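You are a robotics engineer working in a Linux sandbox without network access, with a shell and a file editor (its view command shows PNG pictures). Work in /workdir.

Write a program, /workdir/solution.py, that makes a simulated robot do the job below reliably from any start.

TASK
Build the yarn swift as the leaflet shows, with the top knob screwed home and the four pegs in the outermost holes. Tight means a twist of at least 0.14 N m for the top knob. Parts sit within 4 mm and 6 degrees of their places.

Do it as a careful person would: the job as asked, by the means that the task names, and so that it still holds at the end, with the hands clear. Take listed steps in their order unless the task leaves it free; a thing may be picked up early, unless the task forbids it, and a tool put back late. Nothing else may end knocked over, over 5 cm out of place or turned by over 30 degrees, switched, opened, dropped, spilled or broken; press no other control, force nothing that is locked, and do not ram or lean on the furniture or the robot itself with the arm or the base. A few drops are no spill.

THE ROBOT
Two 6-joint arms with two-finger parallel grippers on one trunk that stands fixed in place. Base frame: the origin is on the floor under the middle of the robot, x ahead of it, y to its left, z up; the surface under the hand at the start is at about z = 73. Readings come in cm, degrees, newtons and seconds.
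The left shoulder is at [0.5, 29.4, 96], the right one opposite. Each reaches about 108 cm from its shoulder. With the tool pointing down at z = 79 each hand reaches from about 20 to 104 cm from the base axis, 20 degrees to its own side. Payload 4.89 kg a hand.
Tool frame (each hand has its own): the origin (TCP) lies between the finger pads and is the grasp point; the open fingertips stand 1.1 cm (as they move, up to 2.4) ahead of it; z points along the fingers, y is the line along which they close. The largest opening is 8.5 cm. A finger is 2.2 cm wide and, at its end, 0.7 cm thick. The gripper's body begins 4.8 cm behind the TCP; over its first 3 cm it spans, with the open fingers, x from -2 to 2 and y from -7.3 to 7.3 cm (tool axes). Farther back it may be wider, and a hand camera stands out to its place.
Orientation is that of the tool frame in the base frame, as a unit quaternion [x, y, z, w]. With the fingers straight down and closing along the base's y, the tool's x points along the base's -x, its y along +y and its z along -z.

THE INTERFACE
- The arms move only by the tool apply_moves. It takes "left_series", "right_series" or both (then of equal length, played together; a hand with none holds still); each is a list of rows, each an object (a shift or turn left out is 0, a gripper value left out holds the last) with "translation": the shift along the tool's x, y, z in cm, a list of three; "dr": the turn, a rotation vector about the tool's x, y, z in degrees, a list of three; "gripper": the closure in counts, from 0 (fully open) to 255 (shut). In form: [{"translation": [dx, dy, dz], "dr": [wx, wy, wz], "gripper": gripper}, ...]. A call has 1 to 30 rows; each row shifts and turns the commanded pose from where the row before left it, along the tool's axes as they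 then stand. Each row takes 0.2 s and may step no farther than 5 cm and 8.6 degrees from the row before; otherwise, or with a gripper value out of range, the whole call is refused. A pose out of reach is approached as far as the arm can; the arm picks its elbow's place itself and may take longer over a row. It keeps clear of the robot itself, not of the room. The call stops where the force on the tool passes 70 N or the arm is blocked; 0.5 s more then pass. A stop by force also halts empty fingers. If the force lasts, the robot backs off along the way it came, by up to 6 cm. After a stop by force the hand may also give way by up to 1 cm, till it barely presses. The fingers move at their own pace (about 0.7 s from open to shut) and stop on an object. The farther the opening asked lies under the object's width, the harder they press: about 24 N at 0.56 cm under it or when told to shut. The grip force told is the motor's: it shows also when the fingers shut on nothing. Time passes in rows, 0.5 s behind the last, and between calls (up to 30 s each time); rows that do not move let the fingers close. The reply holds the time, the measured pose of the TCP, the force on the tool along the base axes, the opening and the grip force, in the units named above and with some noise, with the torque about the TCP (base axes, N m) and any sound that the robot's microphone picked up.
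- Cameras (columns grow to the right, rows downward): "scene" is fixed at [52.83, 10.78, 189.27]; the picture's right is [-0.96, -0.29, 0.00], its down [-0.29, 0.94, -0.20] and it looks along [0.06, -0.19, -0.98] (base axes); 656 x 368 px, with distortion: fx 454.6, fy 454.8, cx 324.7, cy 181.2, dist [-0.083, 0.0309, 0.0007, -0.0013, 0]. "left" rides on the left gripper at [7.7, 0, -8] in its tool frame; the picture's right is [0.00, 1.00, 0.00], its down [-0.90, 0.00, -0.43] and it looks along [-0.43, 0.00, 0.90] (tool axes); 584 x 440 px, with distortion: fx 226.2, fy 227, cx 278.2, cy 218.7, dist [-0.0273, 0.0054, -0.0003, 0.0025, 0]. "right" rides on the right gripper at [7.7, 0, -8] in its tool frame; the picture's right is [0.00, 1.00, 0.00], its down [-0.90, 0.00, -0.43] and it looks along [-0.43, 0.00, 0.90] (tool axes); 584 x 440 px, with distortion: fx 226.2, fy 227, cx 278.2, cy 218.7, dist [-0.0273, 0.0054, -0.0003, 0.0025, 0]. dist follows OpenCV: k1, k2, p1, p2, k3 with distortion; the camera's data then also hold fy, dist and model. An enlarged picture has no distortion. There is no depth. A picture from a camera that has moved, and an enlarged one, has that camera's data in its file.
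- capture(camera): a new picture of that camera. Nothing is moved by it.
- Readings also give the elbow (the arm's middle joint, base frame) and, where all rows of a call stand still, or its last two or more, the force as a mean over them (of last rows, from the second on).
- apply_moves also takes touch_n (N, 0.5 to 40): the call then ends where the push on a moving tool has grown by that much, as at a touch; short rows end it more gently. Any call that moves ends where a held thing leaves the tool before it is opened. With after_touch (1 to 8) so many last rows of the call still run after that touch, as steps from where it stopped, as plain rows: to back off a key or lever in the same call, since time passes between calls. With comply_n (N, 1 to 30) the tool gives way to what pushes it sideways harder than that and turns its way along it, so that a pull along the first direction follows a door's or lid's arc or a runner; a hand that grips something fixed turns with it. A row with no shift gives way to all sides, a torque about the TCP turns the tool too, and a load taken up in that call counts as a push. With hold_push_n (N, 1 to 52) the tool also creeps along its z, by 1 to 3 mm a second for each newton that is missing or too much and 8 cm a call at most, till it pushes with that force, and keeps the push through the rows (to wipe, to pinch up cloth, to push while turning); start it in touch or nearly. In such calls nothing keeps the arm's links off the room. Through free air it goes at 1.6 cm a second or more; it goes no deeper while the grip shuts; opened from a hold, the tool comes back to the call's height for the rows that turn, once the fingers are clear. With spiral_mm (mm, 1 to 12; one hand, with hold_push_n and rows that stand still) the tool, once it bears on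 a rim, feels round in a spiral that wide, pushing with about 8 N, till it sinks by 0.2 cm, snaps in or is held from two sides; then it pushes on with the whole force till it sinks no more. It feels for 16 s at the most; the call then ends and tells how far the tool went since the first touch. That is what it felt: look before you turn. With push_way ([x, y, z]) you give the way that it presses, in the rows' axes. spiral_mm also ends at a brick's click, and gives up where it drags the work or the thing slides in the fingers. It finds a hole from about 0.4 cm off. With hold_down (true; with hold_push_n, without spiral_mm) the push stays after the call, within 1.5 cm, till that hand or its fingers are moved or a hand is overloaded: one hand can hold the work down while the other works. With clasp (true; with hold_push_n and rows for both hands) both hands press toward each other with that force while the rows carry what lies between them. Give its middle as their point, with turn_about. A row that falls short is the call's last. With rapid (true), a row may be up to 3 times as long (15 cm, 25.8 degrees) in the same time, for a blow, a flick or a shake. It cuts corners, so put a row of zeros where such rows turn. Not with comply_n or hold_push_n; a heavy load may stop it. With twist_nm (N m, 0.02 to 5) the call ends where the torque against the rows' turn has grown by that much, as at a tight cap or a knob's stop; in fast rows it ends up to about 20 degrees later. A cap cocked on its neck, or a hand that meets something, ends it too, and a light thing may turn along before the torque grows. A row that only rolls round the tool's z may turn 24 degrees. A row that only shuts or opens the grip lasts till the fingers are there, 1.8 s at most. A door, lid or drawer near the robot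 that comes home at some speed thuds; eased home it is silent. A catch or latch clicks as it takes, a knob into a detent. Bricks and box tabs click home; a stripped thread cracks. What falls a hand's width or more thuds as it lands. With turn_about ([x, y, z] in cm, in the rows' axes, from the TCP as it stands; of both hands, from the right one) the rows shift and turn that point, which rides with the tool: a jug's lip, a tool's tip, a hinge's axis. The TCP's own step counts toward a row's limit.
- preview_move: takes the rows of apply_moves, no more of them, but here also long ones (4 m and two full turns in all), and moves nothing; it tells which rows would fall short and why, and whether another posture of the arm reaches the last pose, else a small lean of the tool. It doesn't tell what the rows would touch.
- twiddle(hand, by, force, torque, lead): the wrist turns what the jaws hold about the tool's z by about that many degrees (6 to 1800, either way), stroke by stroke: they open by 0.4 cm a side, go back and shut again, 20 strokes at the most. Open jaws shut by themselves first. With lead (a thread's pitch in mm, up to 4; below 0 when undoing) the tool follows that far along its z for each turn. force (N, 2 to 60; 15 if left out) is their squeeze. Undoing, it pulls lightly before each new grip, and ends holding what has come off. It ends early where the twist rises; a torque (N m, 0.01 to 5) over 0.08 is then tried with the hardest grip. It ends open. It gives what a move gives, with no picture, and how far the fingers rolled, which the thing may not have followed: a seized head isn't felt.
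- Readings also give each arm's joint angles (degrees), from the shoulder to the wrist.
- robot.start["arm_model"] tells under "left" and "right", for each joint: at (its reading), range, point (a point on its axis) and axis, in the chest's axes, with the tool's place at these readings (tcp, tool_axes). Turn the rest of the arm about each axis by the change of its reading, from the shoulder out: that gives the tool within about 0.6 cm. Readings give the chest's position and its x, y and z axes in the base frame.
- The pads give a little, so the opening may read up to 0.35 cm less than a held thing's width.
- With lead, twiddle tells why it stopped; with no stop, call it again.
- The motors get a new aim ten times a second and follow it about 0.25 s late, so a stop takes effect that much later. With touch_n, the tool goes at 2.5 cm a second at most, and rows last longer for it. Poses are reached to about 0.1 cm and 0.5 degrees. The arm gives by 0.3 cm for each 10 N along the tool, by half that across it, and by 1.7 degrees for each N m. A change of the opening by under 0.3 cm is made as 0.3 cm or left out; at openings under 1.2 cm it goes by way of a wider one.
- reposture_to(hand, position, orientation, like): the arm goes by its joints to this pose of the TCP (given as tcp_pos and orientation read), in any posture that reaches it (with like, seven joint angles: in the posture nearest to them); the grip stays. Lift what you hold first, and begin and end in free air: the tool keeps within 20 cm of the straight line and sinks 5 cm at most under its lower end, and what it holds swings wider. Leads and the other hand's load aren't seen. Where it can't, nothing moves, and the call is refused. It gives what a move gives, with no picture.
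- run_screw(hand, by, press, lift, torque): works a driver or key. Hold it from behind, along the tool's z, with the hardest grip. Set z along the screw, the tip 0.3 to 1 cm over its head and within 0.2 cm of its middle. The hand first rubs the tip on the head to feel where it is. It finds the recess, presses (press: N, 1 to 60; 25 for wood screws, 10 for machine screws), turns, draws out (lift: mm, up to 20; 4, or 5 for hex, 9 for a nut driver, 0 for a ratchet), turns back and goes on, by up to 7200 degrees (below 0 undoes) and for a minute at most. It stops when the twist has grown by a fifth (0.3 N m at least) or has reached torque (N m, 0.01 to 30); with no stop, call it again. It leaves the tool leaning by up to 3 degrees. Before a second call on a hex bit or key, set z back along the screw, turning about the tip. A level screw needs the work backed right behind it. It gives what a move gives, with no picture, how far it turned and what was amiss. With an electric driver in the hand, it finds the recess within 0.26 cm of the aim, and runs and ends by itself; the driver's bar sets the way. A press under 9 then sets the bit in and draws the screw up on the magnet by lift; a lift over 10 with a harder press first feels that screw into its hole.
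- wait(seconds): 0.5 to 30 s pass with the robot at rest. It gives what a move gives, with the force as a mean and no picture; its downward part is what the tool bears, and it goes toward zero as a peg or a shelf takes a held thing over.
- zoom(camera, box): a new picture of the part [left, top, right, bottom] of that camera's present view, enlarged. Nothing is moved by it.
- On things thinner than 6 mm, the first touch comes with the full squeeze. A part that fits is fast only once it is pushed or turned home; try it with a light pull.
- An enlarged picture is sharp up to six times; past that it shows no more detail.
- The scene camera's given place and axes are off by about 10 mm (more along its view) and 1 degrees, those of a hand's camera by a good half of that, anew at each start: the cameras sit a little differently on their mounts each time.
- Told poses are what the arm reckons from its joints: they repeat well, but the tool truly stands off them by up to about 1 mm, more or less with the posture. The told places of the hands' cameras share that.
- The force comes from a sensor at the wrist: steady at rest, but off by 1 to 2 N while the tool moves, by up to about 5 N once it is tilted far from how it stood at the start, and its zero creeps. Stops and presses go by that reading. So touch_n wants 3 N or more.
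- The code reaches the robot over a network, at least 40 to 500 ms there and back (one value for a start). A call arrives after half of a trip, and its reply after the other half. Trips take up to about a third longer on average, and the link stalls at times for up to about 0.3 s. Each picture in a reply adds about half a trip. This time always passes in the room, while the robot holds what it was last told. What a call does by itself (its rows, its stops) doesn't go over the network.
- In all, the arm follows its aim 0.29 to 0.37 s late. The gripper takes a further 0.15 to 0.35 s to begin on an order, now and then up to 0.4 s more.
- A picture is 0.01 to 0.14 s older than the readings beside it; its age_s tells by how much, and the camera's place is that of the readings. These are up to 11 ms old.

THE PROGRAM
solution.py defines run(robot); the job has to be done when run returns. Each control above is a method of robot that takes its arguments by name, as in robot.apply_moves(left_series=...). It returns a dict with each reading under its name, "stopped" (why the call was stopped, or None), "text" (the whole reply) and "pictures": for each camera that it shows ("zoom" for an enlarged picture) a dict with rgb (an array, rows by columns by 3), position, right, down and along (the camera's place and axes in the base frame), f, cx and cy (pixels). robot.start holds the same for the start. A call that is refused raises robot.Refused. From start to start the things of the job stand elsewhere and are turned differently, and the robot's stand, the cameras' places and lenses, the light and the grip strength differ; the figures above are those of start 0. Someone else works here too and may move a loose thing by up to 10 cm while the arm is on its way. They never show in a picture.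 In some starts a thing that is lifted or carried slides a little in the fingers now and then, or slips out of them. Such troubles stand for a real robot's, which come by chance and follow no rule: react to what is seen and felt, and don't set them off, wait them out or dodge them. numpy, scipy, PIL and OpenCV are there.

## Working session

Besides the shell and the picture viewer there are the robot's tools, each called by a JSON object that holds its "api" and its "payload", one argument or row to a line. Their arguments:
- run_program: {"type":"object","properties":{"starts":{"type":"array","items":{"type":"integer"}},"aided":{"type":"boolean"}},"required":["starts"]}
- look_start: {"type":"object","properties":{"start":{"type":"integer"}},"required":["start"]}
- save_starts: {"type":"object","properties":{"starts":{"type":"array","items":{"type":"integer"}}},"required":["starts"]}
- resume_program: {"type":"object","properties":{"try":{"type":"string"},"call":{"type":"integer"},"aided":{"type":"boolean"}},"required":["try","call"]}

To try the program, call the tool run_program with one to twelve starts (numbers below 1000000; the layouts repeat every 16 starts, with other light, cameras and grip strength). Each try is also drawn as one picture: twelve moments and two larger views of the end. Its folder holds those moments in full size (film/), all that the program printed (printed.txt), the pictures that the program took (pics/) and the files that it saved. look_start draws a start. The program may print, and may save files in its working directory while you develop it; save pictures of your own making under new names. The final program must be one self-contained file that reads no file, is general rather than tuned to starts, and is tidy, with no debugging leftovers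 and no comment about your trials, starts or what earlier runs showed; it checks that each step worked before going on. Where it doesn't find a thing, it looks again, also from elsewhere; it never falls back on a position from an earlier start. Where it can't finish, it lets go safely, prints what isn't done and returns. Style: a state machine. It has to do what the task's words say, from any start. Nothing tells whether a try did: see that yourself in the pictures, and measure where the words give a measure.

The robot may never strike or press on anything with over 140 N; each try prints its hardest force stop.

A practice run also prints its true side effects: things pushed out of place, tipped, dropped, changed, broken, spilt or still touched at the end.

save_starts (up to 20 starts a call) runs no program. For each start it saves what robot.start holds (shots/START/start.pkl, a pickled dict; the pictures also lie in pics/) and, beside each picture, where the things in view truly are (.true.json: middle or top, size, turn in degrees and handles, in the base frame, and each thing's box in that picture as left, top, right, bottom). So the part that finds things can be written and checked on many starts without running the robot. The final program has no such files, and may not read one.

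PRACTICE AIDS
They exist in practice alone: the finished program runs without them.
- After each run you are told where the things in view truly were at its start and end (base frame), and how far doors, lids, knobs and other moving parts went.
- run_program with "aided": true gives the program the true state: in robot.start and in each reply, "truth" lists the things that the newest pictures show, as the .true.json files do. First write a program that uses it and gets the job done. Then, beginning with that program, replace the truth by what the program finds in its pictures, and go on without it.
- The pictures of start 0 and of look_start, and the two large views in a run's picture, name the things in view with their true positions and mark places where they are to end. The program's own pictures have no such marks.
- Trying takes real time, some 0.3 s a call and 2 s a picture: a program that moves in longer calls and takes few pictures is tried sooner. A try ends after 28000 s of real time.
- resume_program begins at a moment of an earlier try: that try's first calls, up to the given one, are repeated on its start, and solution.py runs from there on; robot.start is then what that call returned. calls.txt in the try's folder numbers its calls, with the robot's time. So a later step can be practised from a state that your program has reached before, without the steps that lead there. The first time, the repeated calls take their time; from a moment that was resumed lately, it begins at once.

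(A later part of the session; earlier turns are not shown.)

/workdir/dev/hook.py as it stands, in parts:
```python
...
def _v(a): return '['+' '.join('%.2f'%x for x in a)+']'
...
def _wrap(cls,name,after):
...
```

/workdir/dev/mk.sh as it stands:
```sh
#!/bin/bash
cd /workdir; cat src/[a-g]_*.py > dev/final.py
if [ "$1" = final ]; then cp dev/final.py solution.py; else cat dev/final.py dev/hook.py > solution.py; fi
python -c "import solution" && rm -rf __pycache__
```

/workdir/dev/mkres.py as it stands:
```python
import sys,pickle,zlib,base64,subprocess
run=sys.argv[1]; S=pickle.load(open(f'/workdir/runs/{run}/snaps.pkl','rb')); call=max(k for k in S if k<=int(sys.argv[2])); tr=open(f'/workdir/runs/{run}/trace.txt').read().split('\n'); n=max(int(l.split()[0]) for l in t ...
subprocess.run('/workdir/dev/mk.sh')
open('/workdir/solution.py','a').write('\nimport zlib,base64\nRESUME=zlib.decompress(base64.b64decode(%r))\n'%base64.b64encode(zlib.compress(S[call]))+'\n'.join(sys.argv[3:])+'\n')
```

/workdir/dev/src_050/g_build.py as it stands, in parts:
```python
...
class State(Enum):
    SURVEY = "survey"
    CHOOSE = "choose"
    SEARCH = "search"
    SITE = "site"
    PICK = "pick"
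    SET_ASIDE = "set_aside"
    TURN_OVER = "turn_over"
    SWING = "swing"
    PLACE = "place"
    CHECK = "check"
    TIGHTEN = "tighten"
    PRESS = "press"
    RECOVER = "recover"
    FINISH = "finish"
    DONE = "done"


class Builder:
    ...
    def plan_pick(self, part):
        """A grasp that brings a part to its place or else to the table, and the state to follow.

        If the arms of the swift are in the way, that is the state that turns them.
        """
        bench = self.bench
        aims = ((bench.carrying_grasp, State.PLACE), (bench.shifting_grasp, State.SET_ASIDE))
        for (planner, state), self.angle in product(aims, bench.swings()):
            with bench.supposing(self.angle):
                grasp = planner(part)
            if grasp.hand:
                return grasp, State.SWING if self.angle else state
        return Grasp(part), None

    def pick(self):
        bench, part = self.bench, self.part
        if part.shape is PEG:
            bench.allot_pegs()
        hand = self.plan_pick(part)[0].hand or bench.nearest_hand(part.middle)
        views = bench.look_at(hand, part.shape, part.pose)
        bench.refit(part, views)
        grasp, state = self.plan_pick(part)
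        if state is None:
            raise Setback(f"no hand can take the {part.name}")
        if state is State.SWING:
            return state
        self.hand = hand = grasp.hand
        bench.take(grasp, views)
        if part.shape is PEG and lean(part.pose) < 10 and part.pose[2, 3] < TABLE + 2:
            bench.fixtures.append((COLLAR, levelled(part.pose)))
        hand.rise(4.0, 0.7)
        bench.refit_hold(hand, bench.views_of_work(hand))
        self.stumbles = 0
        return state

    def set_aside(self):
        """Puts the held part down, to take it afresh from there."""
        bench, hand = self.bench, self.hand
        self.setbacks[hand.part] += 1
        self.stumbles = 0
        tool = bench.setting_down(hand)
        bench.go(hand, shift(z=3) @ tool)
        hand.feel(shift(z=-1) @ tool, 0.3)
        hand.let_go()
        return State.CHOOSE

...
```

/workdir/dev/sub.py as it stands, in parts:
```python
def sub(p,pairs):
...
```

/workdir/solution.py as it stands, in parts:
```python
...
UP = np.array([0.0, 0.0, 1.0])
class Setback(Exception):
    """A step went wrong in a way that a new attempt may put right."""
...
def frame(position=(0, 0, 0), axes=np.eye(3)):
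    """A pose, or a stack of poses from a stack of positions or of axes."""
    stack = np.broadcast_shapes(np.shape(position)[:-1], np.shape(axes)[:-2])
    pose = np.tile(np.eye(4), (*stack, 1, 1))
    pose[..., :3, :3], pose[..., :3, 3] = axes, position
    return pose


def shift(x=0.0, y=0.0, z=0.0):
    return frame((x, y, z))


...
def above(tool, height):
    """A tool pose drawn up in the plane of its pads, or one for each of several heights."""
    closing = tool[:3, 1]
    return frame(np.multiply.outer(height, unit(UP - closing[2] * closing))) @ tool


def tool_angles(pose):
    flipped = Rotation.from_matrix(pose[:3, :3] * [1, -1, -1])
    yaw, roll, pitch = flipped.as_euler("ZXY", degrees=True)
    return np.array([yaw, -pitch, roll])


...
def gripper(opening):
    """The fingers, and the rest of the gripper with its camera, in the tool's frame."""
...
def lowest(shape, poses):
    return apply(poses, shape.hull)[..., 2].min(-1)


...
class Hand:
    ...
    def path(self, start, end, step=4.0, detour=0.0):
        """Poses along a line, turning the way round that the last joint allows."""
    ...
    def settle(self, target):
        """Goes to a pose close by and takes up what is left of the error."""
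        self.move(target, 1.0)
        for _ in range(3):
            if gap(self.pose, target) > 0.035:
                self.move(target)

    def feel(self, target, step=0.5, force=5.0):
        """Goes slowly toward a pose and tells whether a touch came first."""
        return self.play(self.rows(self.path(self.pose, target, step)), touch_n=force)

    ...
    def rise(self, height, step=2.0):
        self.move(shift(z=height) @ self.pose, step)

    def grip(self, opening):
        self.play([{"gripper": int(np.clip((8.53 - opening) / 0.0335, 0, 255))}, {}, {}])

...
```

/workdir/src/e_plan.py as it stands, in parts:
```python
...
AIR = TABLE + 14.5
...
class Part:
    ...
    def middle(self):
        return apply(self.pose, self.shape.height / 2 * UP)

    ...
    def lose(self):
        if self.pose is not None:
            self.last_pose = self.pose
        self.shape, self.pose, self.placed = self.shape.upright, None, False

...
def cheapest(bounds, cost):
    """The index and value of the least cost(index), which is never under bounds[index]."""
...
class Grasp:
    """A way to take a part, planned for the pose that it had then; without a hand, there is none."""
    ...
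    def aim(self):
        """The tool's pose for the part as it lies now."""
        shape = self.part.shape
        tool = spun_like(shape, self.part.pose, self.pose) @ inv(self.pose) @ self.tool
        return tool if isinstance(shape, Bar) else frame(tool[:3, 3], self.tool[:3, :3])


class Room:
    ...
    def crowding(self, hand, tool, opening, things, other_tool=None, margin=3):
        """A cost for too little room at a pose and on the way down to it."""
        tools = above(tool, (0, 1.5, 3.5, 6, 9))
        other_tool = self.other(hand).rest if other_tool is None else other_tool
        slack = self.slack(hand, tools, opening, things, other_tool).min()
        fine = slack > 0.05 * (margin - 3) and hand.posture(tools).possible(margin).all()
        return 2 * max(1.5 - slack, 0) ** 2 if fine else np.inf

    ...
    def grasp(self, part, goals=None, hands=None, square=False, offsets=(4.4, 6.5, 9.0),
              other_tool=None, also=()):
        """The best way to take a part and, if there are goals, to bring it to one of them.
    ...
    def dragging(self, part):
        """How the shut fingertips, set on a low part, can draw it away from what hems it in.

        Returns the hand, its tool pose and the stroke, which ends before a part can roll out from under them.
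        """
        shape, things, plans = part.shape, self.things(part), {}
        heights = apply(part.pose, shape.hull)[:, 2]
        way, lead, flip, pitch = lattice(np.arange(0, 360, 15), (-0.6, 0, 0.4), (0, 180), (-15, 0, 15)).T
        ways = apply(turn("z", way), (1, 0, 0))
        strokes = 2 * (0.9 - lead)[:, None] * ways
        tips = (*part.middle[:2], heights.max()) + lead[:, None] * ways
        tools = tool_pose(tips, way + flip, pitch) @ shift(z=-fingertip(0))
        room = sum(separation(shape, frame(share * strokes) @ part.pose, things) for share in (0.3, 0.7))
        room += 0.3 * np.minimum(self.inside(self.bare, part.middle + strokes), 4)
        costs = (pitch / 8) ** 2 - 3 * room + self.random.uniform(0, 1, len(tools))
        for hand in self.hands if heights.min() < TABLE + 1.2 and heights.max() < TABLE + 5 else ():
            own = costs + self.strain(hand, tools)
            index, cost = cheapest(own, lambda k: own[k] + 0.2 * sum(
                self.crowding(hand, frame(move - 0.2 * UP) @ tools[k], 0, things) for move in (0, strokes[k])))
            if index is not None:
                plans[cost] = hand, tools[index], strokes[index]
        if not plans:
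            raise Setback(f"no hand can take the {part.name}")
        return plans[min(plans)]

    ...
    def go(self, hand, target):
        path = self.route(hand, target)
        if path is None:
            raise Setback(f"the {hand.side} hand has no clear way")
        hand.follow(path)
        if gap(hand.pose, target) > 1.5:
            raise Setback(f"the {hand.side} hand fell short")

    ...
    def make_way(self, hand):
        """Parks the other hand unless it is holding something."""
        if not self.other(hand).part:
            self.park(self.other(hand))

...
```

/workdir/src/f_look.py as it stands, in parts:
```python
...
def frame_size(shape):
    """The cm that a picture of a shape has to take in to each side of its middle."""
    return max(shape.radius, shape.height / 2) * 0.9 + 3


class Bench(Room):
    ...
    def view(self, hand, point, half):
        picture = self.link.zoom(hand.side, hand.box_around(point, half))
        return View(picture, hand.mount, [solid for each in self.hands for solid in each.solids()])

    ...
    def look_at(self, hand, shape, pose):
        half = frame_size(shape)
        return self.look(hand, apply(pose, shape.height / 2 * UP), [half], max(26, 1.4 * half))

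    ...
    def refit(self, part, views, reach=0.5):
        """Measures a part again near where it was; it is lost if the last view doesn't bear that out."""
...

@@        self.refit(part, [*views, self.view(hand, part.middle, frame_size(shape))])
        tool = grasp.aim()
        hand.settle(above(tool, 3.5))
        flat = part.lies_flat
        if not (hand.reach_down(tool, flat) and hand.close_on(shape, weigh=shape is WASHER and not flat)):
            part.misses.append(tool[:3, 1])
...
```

```bash
cd /workdir && python - <<'EOF'
import sys; sys.path.insert(0,'dev')
from sub import sub
sub('src/f_look.py',[('''@@        self.refit(part, [*views, self.view(hand, part.middle, frame_size(shape))])
        tool = grasp.aim()
        hand.settle(above(tool, 3.5))
        flat = part.lies_flat
''','''    def approach(self, grasp, views):
        """Brings the hand close over a part for a last look, and returns its aim from there.

        The views show where the part lay.
        """
        hand, part = grasp.hand, grasp.part
        self.make_way(hand)
        hand.grip(grasp.opening)
        hover = above(grasp.aim(), 3.5)
        low = min(lowest(solid, hover) for solid in gripper(grasp.opening))
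        self.go(hand, shift(z=max(AIR - low, 0)) @ hover)
        if low < AIR and hand.feel(hover, 0.8):
            part.lose()
            raise Setback(f"something is in the way above the {part.name}")
        hand.settle(hover)
        self.refit(part, [*views, self.view(hand, part.middle, frame_size(part.shape))])
        hand.settle(above(grasp.aim(), 3.5))
        return grasp.aim()

    def take(self, grasp, views):
        """Closes the hand on a part."""
        hand, part, shape = grasp.hand, grasp.part, grasp.part.shape
        tool = self.approach(grasp, views)
        flat = part.lies_flat
''')])
sub('src/e_plan.py',[('''        Returns the hand, its tool pose and the stroke, which ends before a part can roll out from under them.
''','''        Returns the touch, as a grasp, and a stroke that ends before the part can roll out from under it.
'''),
('''            index, cost = cheapest(own, lambda k: own[k] + 0.2 * sum(
                self.crowding(hand, frame(move - 0.2 * UP) @ tools[k], 0, things) for move in (0, strokes[k])))
''','''            index, cost = cheapest(own, lambda k: own[k] + 0.2 * sum(
                self.crowding(hand, tool, 0, things) for tool in (tools[k], frame(strokes[k]) @ tools[k])))
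'''),
("tips = (*part.middle[:2], heights.max()) + lead","tips = (*part.middle[:2], heights.max() - 0.2) + lead"),
("plans[cost] = hand, tools[index], strokes[index]","plans[cost] = Grasp(part, hand, tools[index], 0, cost, part.pose), strokes[index]")])
sub('src/g_build.py',[('''    PICK = "pick"
''','''    PICK = "pick"
    DRAG = "drag"
'''),
('''        If the arms of the swift are in the way, that is the state that turns them.
''','''        If the arms of the swift or other things are in the way, that is a state that makes room.
'''),
("        return Grasp(part), None\n","        return Grasp(part), State.DRAG\n"),
('''        if state is None:
            raise Setback(f"no hand can take the {part.name}")
        if state is State.SWING:
            return state
''','''        if state in (State.SWING, State.DRAG):
            return state
        if part.rolls and len(part.misses) > 2:
            return State.DRAG
'''),
('''    def set_aside(self):
''','''    def drag(self):
        """Draws a part that the fingers can't get round a little way into the open."""
        bench, part = self.bench, self.part
        part.misses.clear()
        touch, stroke = bench.dragging(part)
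        self.setbacks[part] += 1
        hand = touch.hand
        tool = bench.approach(touch, bench.look_at(hand, part.shape, part.pose))
        if hand.feel(shift(z=-0.8) @ tool, 0.2, 3.5):
            hand.rise(-0.12)
            hand.feel(frame(stroke) @ hand.pose, 0.15, 12)
            part.pose = frame(stroke / 2) @ part.pose
        hand.rise(0.5, 0.1)
        hand.rise(4.0)
        return State.CHOOSE

    def set_aside(self):
''')])
EOF
cat >> dev/hook.py <<'EOF'
_wrap(Room,'dragging',lambda s,r,p:'  dragging %s at %s ang %s stroke %s'%(r[0].hand.side,_v(r[0].tool[:3,3]),_v(tool_angles(r[0].tool)),_v(r[1])))
EOF
dev/mk.sh; printf 'UNTIL=2\nPAT=8\n' >> solution.py; awk 'length>110{print FILENAME": "FNR}' src/*.py; cat dev/stress.py; grep -n "t=\|apply" runs/050_start192/calls.txt | sed -n '95,110p' | tr '\n' ' '
```

```text
# ---- DEV: practise recovery by letting go of some parts on the way
PLAN={}; SEEN=set(); RNG=[]
_play=Hand.play
def _dropping(s,rows,**o):
    p=s.part
    if not RNG: RNG.append(np.random.default_rng(int(1e4*abs(s.link.robot.start['pictures']['scene']['position'][0]))))
    if p is not None and p.base is not None and not p.placed and 'gripper' not in rows[0]:
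        if p not in SEEN:
            SEEN.add(p); g=RNG[0]
            if g.random()<(PEGDROP if p.shape is PEG else DROP): PLAN[p]=int(g.integers(5,25) if g.random()<.65 else g.integers(25,70))
        if p in PLAN and PLAN[p]<len(rows):
            k=PLAN.pop(p); first=[dict(r) for r in rows[:k+3]]; first[k]['gripper']=int((8.53-s.opening-1.0)/.0335)
            T('  DROP %s at %s'%(p.name,_v(p.pose[:3,3])))
            return _play(s,first+[{},{'gripper':255},{},{}],**o) or (len(rows)>k+3 and _play(s,rows[k+3:],**o))
        if p in PLAN: PLAN[p]-=len(rows)
    return _play(s,rows,**o)
Hand.play=_dropping
_print2=print
def print(*a):
    if 'slipped out' in str(a[0]): T('> '+str(a[0]))
    else: _print2(*a)
157:157 392.8 s apply_moves 160:160 400.3 s apply_moves 163:163 403.0 s apply_moves 164:164 405.1 s apply_moves 165:165 408.0 s apply_moves 168:168 412.2 s apply_moves 171:171 426.2 s apply_moves 173:173 430.6 s apply_moves 175:175 440.6 s apply_moves 176:176 444.1 s apply_moves 177:177 448.9 s apply_moves 178:178 450.4 s apply_moves 179:179 451.8 s apply_moves 180:180 453.3 s apply_moves 181:181 454.8 s apply_moves 183:183 456.6 s apply_moves 
```

{"api": "run_program", "payload": {
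  "starts": [192],
  "aided": true
}}

```text
start 192: the program ran to its end; ended at 473 s after 206 calls; force stops 0; side effects: none; picture: runs/051_start192/film.png
truly, at the start (base frame, cm): swift foot middle [74.1, -0.8, 76.8], turned -100.0 degrees; cross foot middle [45.8, -23.4, 74.9], turned -43.0 degrees; spacer middle [43.7, -30.2, 74.9], turned 37.0 degrees; brass washer middle [40.7, -25.9, 74.9], turned -133.0 degrees; swift arm middle [94.2, 11.3, 75.5], turned -48.0 degrees; swift arm middle [99.2, 15.7, 75.5], turned -48.0 degrees; yarn peg middle [29.3, -22.8, 79.7], turned -133.0 degrees; yarn peg middle [33.7, -26.9, 79.7], turned -133.0 degrees; yarn peg middle [38.1, -31.0, 79.7], turned -133.0 degrees; yarn peg middle [42.5, -35.1, 79.7], turned -133.0 degrees; top knob middle [51.2, -40.5, 75.2], turned 48.0 degrees; leaflet middle [84.2, -35.9, 86.3], turned -139.0 degrees; parts board middle [41.8, -27.6, 74.3], turned -133.0 degrees
truly, at the end (base frame, cm): swift foot middle [72.2, 3.3, 76.8], turned -100.0 degrees; cross foot middle [72.2, 3.2, 74.1], turned -10.0 degrees; spacer middle [72.3, 3.3, 76.3], turned 28.0 degrees; brass washer middle [40.7, -25.9, 74.9], turned -133.0 degrees; swift arm middle [94.2, 11.3, 75.5], turned -48.0 degrees; swift arm middle [99.2, 15.7, 75.5], turned -48.0 degrees; yarn peg middle [29.3, -22.8, 79.7], turned -133.0 degrees; yarn peg middle [33.7, -26.9, 79.7], turned -133.0 degrees; yarn peg middle [38.1, -31.0, 79.7], turned -133.0 degrees; yarn peg middle [42.5, -35.0, 79.7], turned -133.0 degrees; top knob middle [51.3, -40.5, 75.2], turned 48.0 degrees; parts board middle [96.7, 13.5, 73.8], turned -138.0 degrees
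t 472 calls 207 cpu 86
```

```bash
cd /workdir && sed -n '/cross foot is on/,$p' runs/051_start192/trace.txt | cut -c1-150 | head -60
```

```text
 163   385 > The cross foot is on.
 163   385 CHECK cross foot -> CHOOSE
 167   404   refit spacer q0.62 at [43.75 -30.17 74.85] y-0 l0.6 E[0.05 0.03 -0.05] tl0
 170   422    apply l z79.97 F[-0.1, -0.2, -0.9] w5.05 
 175   428   refit spacer q0.64 at [43.78 -30.19 74.88] y13 l0.4 E[0.08 0.01 -0.02] tl0
 180   436    apply l z76.52 F[-1.0, -0.4, -0.6] w5.05 
 182   440   took spacer left ang [75.25 -20.06 0.78] w3.25
 185   442   hold spacer q0.80 at [43.78 -30.27 78.90] y75 l0.7 E[0.08 -0.07 -0.00] tl0 in [0.43 0.06 2.76]
 185   442 PICK spacer -> PLACE
 188   448   hold spacer q0.78 at [72.39 3.13 84.79] y64 l0.2 E[0.09 -0.07 -0.01] tl1 in [0.45 0.10 2.75]
 188   448   refit foot q0.74 at [72.32 3.20 76.83] y80 l0.0 E[0.12 0.00 0.03] tl0 dy-0.2
 190   448   hold spacer q0.77 at [72.39 3.13 84.79] y64 l0.3 E[0.09 -0.07 -0.01] tl1 in [0.46 0.09 2.75]
 190   448   refit foot q0.74 at [72.32 3.20 76.84] y80 l0.0 E[0.12 0.00 0.04] tl0 dy-0.2
 193   452   hold spacer q0.79 at [72.28 3.15 82.48] y64 l0.2 E[0.08 -0.05 -0.02] tl0 in [0.48 0.07 2.75]
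 193   452   refit foot q0.73 at [72.32 3.22 76.84] y80 l0.0 E[0.12 0.02 0.04] tl0 dy-0.2
 196   454   hold spacer q0.78 at [72.27 3.23 82.46] y64 l0.2 E[0.07 -0.07 -0.04] tl0 in [0.46 0.07 2.75]
 196   454   refit foot q0.75 at [72.30 3.20 76.83] y80 l0.0 E[0.10 -0.00 0.03] tl0 dy-0.2
 197   458    apply l z82.12 F[-0.3, -0.8, -1.1] w3.25 stopped in row 9 (left hand): the force 
 198   462    apply l z77.89 F[0.0, -0.2, 0.4] w3.25 stopped in row 16 (left hand): the force
 200   466 PLACE spacer -> CHECK
 206   472   refit foot q0.80 at [72.28 3.25 76.80] y80 l0.1 E[0.08 -0.05 0.00] tl0 dy-0.0
 206   472   offset spacer [0.04 -0.02 -0.02] l0.8 y-0.0 at [72.31 3.28 76.28] y61 l0.9 E[0.01 -0.02 -0.02] tl0
 206   472 > The spacer is on.
 206   472 CHECK spacer -> CHOOSE
 206   472 > t 472 calls 207 cpu 86
```

```bash
cd /workdir && python dev/mkres.py 051_start192 163 UNTIL=2 PAT=8 'PREP="b.parts[2].pose=shift(66.4,-1.5,74); b.parts[2].lose()"'; sed -n 208,212p runs/050_start192/calls.txt
```

```text
call 163
208 517.8 s zoom
209 522.7 s apply_moves
210 522.9 s zoom
211 527.1 s apply_moves
212 527.3 s zoom
```

{"api": "resume_program", "payload": {
  "try": "050_start192",
  "call": 210,
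  "aided": true
}}

```text
start 192: the program ran to its end; ended at 634 s after 53 calls; force stops 0; side effects: none; picture: runs/052_start192/film.png
truly, at the start (base frame, cm): swift foot middle [74.1, -0.8, 76.8], turned -100.0 degrees; cross foot middle [45.8, -23.4, 74.9], turned -43.0 degrees; spacer middle [43.7, -30.2, 74.9], turned 37.0 degrees; brass washer middle [40.7, -25.9, 74.9], turned -133.0 degrees; swift arm middle [94.2, 11.3, 75.5], turned -48.0 degrees; swift arm middle [99.2, 15.7, 75.5], turned -48.0 degrees; yarn peg middle [29.3, -22.8, 79.7], turned -133.0 degrees; yarn peg middle [33.7, -26.9, 79.7], turned -133.0 degrees; yarn peg middle [38.1, -31.0, 79.7], turned -133.0 degrees; yarn peg middle [42.5, -35.1, 79.7], turned -133.0 degrees; top knob middle [51.2, -40.5, 75.2], turned 48.0 degrees; leaflet middle [84.2, -35.9, 86.3], turned -139.0 degrees; parts board middle [41.8, -27.6, 74.3], turned -133.0 degrees
truly, at the end (base frame, cm): swift foot middle [72.2, 3.1, 76.8], turned -100.0 degrees; cross foot middle [72.2, 3.1, 74.1], turned -10.0 degrees; spacer middle [72.1, 3.1, 76.3], turned -19.0 degrees; brass washer middle [40.7, -25.9, 74.9], turned -133.0 degrees; swift arm middle [94.2, 11.3, 75.5], turned -48.0 degrees; swift arm middle [99.2, 15.7, 75.5], turned -48.0 degrees; yarn peg middle [29.3, -22.8, 79.7], turned -133.0 degrees; yarn peg middle [33.7, -26.9, 79.7], turned -133.0 degrees; yarn peg middle [38.1, -31.0, 79.7], turned -133.0 degrees; yarn peg middle [42.5, -35.1, 79.7], turned -133.0 degrees; top knob middle [51.2, -40.5, 75.2], turned 48.0 degrees; parts board middle [96.7, 13.5, 73.8], turned -138.0 degrees; leaflet middle [84.2, -35.9, 86.3], turned -139.0 degrees; parts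 board middle [41.8, -27.6, 74.3], turned -133.0 degrees
t 633 calls 54 cpu 19
```

```bash
cd /workdir && cat runs/052_start192/trace.txt | cut -c1-140 | head -50
```

```text
  11   558   ident spacer q0.63 at [66.49 -1.59 74.62] y-37 l89.3 E[0.09 -0.09 0.02] tl90; left 0
  11   558 SEARCH spacer -> CHOOSE
  15   567   refit spacer q0.81 at [66.43 -1.56 74.66] y150 l89.9 E[0.03 -0.06 0.06] tl90
  18   581    apply r z79.54 F[-1.2, 1.5, 0.4] w4.33 
  20   583   refit spacer q0.71 at [66.41 -1.55 74.68] y148 l90.1 E[0.01 -0.05 0.08] tl90
  25   592    apply r z76.17 F[-0.8, 1.2, 0.5] w4.33 
  30   599   took spacer right ang [-120.36 -39.97 15.01] w3.25
  33   602   hold spacer q0.70 at [66.55 -1.57 78.61] y-31 l89.8 E[-0.05 0.03 0.01] tl90 in [-0.77 0.01 2.84]
  33   602 PICK spacer -> PLACE
  36   609   hold spacer q0.75 at [72.27 3.17 84.61] y-55 l1.2 E[-0.03 -0.03 -0.09] tl0 in [-0.79 -0.01 2.89]
  36   609   refit foot q0.84 at [72.14 3.13 76.81] y80 l0.0 E[-0.06 -0.07 0.01] tl0 dy0.2
  38   609   hold spacer q0.75 at [72.27 3.18 84.62] y-55 l1.2 E[-0.03 -0.02 -0.08] tl0 in [-0.79 -0.02 2.88]
  38   609   refit foot q0.84 at [72.15 3.14 76.81] y80 l0.0 E[-0.05 -0.06 0.01] tl0 dy0.2
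  41   612   hold spacer q0.75 at [72.18 3.10 82.38] y-55 l0.4 E[-0.02 0.00 -0.12] tl1 in [-0.81 -0.00 2.89]
  41   612   refit foot q0.86 at [72.10 3.13 76.87] y80 l0.0 E[-0.10 -0.07 0.07] tl0 dy0.2
  44   615   hold spacer q0.75 at [72.11 3.23 82.49] y-55 l0.4 E[0.01 0.03 -0.11] tl1 in [-0.78 -0.05 2.89]
  44   615   refit foot q0.84 at [72.14 3.18 76.86] y80 l0.0 E[-0.06 -0.02 0.06] tl0 dy0.2
  45   621    apply r z77.58 F[1.6, -1.0, 1.4] w3.25 
  47   625 PLACE spacer -> CHECK
  53   633   refit foot q0.77 at [72.17 3.06 76.83] y80 l0.1 E[-0.03 -0.04 0.03] tl0 dy0.1
  53   633   offset spacer [-0.06 0.01 0.00] l0.9 y0.0 at [72.13 3.09 76.33] y-50 l0.9 E[0.03 -0.01 0.03] tl0
  53   633 > The spacer is on.
  53   633 CHECK spacer -> CHOOSE
  53   633 > t 633 calls 54 cpu 19
```

```bash
cd /workdir && python dev/mkres.py 051_start192 163 UNTIL=2 PAT=8 'PREP="b.parts[2].pose=shift(66.4,-1.5,74); b.parts[2].lose(); b.parts[2].misses+=[UP]*3"'
```

```text
call 163
```

{"api": "resume_program", "payload": {
  "try": "050_start192",
  "call": 210,
  "aided": true
}}

```text
start 192: the program ran to its end; ended at 692 s after 80 calls; force stops 0; side effects: none; picture: runs/053_start192/film.png
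truly, at the start (base frame, cm): swift foot middle [74.1, -0.8, 76.8], turned -100.0 degrees; cross foot middle [45.8, -23.4, 74.9], turned -43.0 degrees; spacer middle [43.7, -30.2, 74.9], turned 37.0 degrees; brass washer middle [40.7, -25.9, 74.9], turned -133.0 degrees; swift arm middle [94.2, 11.3, 75.5], turned -48.0 degrees; swift arm middle [99.2, 15.7, 75.5], turned -48.0 degrees; yarn peg middle [29.3, -22.8, 79.7], turned -133.0 degrees; yarn peg middle [33.7, -26.9, 79.7], turned -133.0 degrees; yarn peg middle [38.1, -31.0, 79.7], turned -133.0 degrees; yarn peg middle [42.5, -35.1, 79.7], turned -133.0 degrees; top knob middle [51.2, -40.5, 75.2], turned 48.0 degrees; leaflet middle [84.2, -35.9, 86.3], turned -139.0 degrees; parts board middle [41.8, -27.6, 74.3], turned -133.0 degrees
truly, at the end (base frame, cm): swift foot middle [72.1, 3.1, 76.8], turned -100.0 degrees; cross foot middle [72.2, 3.1, 74.1], turned -10.0 degrees; spacer middle [72.1, 3.0, 76.3], turned 17.0 degrees; brass washer middle [40.7, -25.9, 74.9], turned -133.0 degrees; swift arm middle [94.2, 11.3, 75.5], turned -48.0 degrees; swift arm middle [99.2, 15.7, 75.5], turned -48.0 degrees; yarn peg middle [29.3, -22.8, 79.7], turned -133.0 degrees; yarn peg middle [33.7, -26.9, 79.7], turned -133.0 degrees; yarn peg middle [38.1, -31.0, 79.7], turned -133.0 degrees; yarn peg middle [42.5, -35.1, 79.7], turned -133.0 degrees; top knob middle [51.2, -40.5, 75.2], turned 48.0 degrees; parts board middle [96.7, 13.5, 73.8], turned -138.0 degrees; parts board middle [41.8, -27.6, 74.3], turned -133.0 degrees; leaflet middle [84.2, -35.9, 86.3], turned -139.0 degrees
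t 692 calls 81 cpu 22
```

```bash
cd /workdir && cat runs/053_start192/trace.txt | cut -c1-140 | head -20
```

```text
  11   556   ident spacer q0.64 at [66.49 -1.58 74.64] y154 l91.2 E[0.09 -0.08 0.04] tl90; left 0
  11   556 SEARCH spacer -> CHOOSE
  15   566   refit spacer q0.81 at [66.46 -1.57 74.63] y-31 l90.1 E[0.06 -0.07 0.03] tl90
  15   566 PICK spacer -> DRAG
  15   566   dragging right at [67.04 -1.42 78.53] ang [-165.00 -0.00 0.00] stroke [-2.90 -0.78 0.00]
  22   583    apply r z82.01 F[0.0, -0.7, 0.6] w0.00 
  27   589   refit spacer q0.81 at [66.45 -1.55 74.67] y-31 l90.1 E[0.05 -0.05 0.07] tl90
  32   600    apply r z78.58 F[0.1, -1.3, 1.4] w0.00 stopped in row 21 (right hand): the forc
  34   607    apply r z78.72 F[2.9, 0.3, 6.2] w0.00 
  36   610 DRAG spacer -> CHOOSE
  41   627   refit spacer q0.78 at [65.13 -2.31 74.61] y-32 l90.2 E[0.03 -0.01 0.01] tl90
  44   640    apply l z79.11 F[0.1, 0.2, -1.4] w4.28 
  49   646   refit spacer q0.68 at [65.12 -2.31 74.61] y130 l89.6 E[0.02 -0.01 0.01] tl90
  54   654    apply l z75.66 F[-0.6, 0.2, -1.6] w4.28 
  59   662   took spacer left ang [-120.52 40.51 0.17] w3.40
  62   664   hold spacer q0.87 at [65.13 -2.31 78.53] y-131 l89.1 E[-0.07 -0.01 -0.07] tl90 in [1.00 0.04 2.49]
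  62   664 PICK spacer -> PLACE
  65   670   hold spacer q0.86 at [72.14 3.10 84.66] y-115 l0.9 E[-0.06 0.10 -0.04] tl179 in [1.08 0.06 2.40]
  65   670   refit foot q0.76 at [72.10 3.15 76.73] y80 l0.0 E[-0.10 -0.05 -0.07] tl0 dy-0.1
  67   670   hold spacer q0.86 at [72.14 3.09 84.67] y-115 l0.9 E[-0.06 0.09 -0.03] tl179 in [1.07 0.06 2.39]
```

```bash
cd /workdir && rm -rf dev/src_053; cp -r src dev/src_053; dev/mk.sh; cat dev/stress.py >> solution.py; printf 'DROP=0.4\nPEGDROP=0.25\nPAT=12\n' >> solution.py
```

```text
(no output)
```

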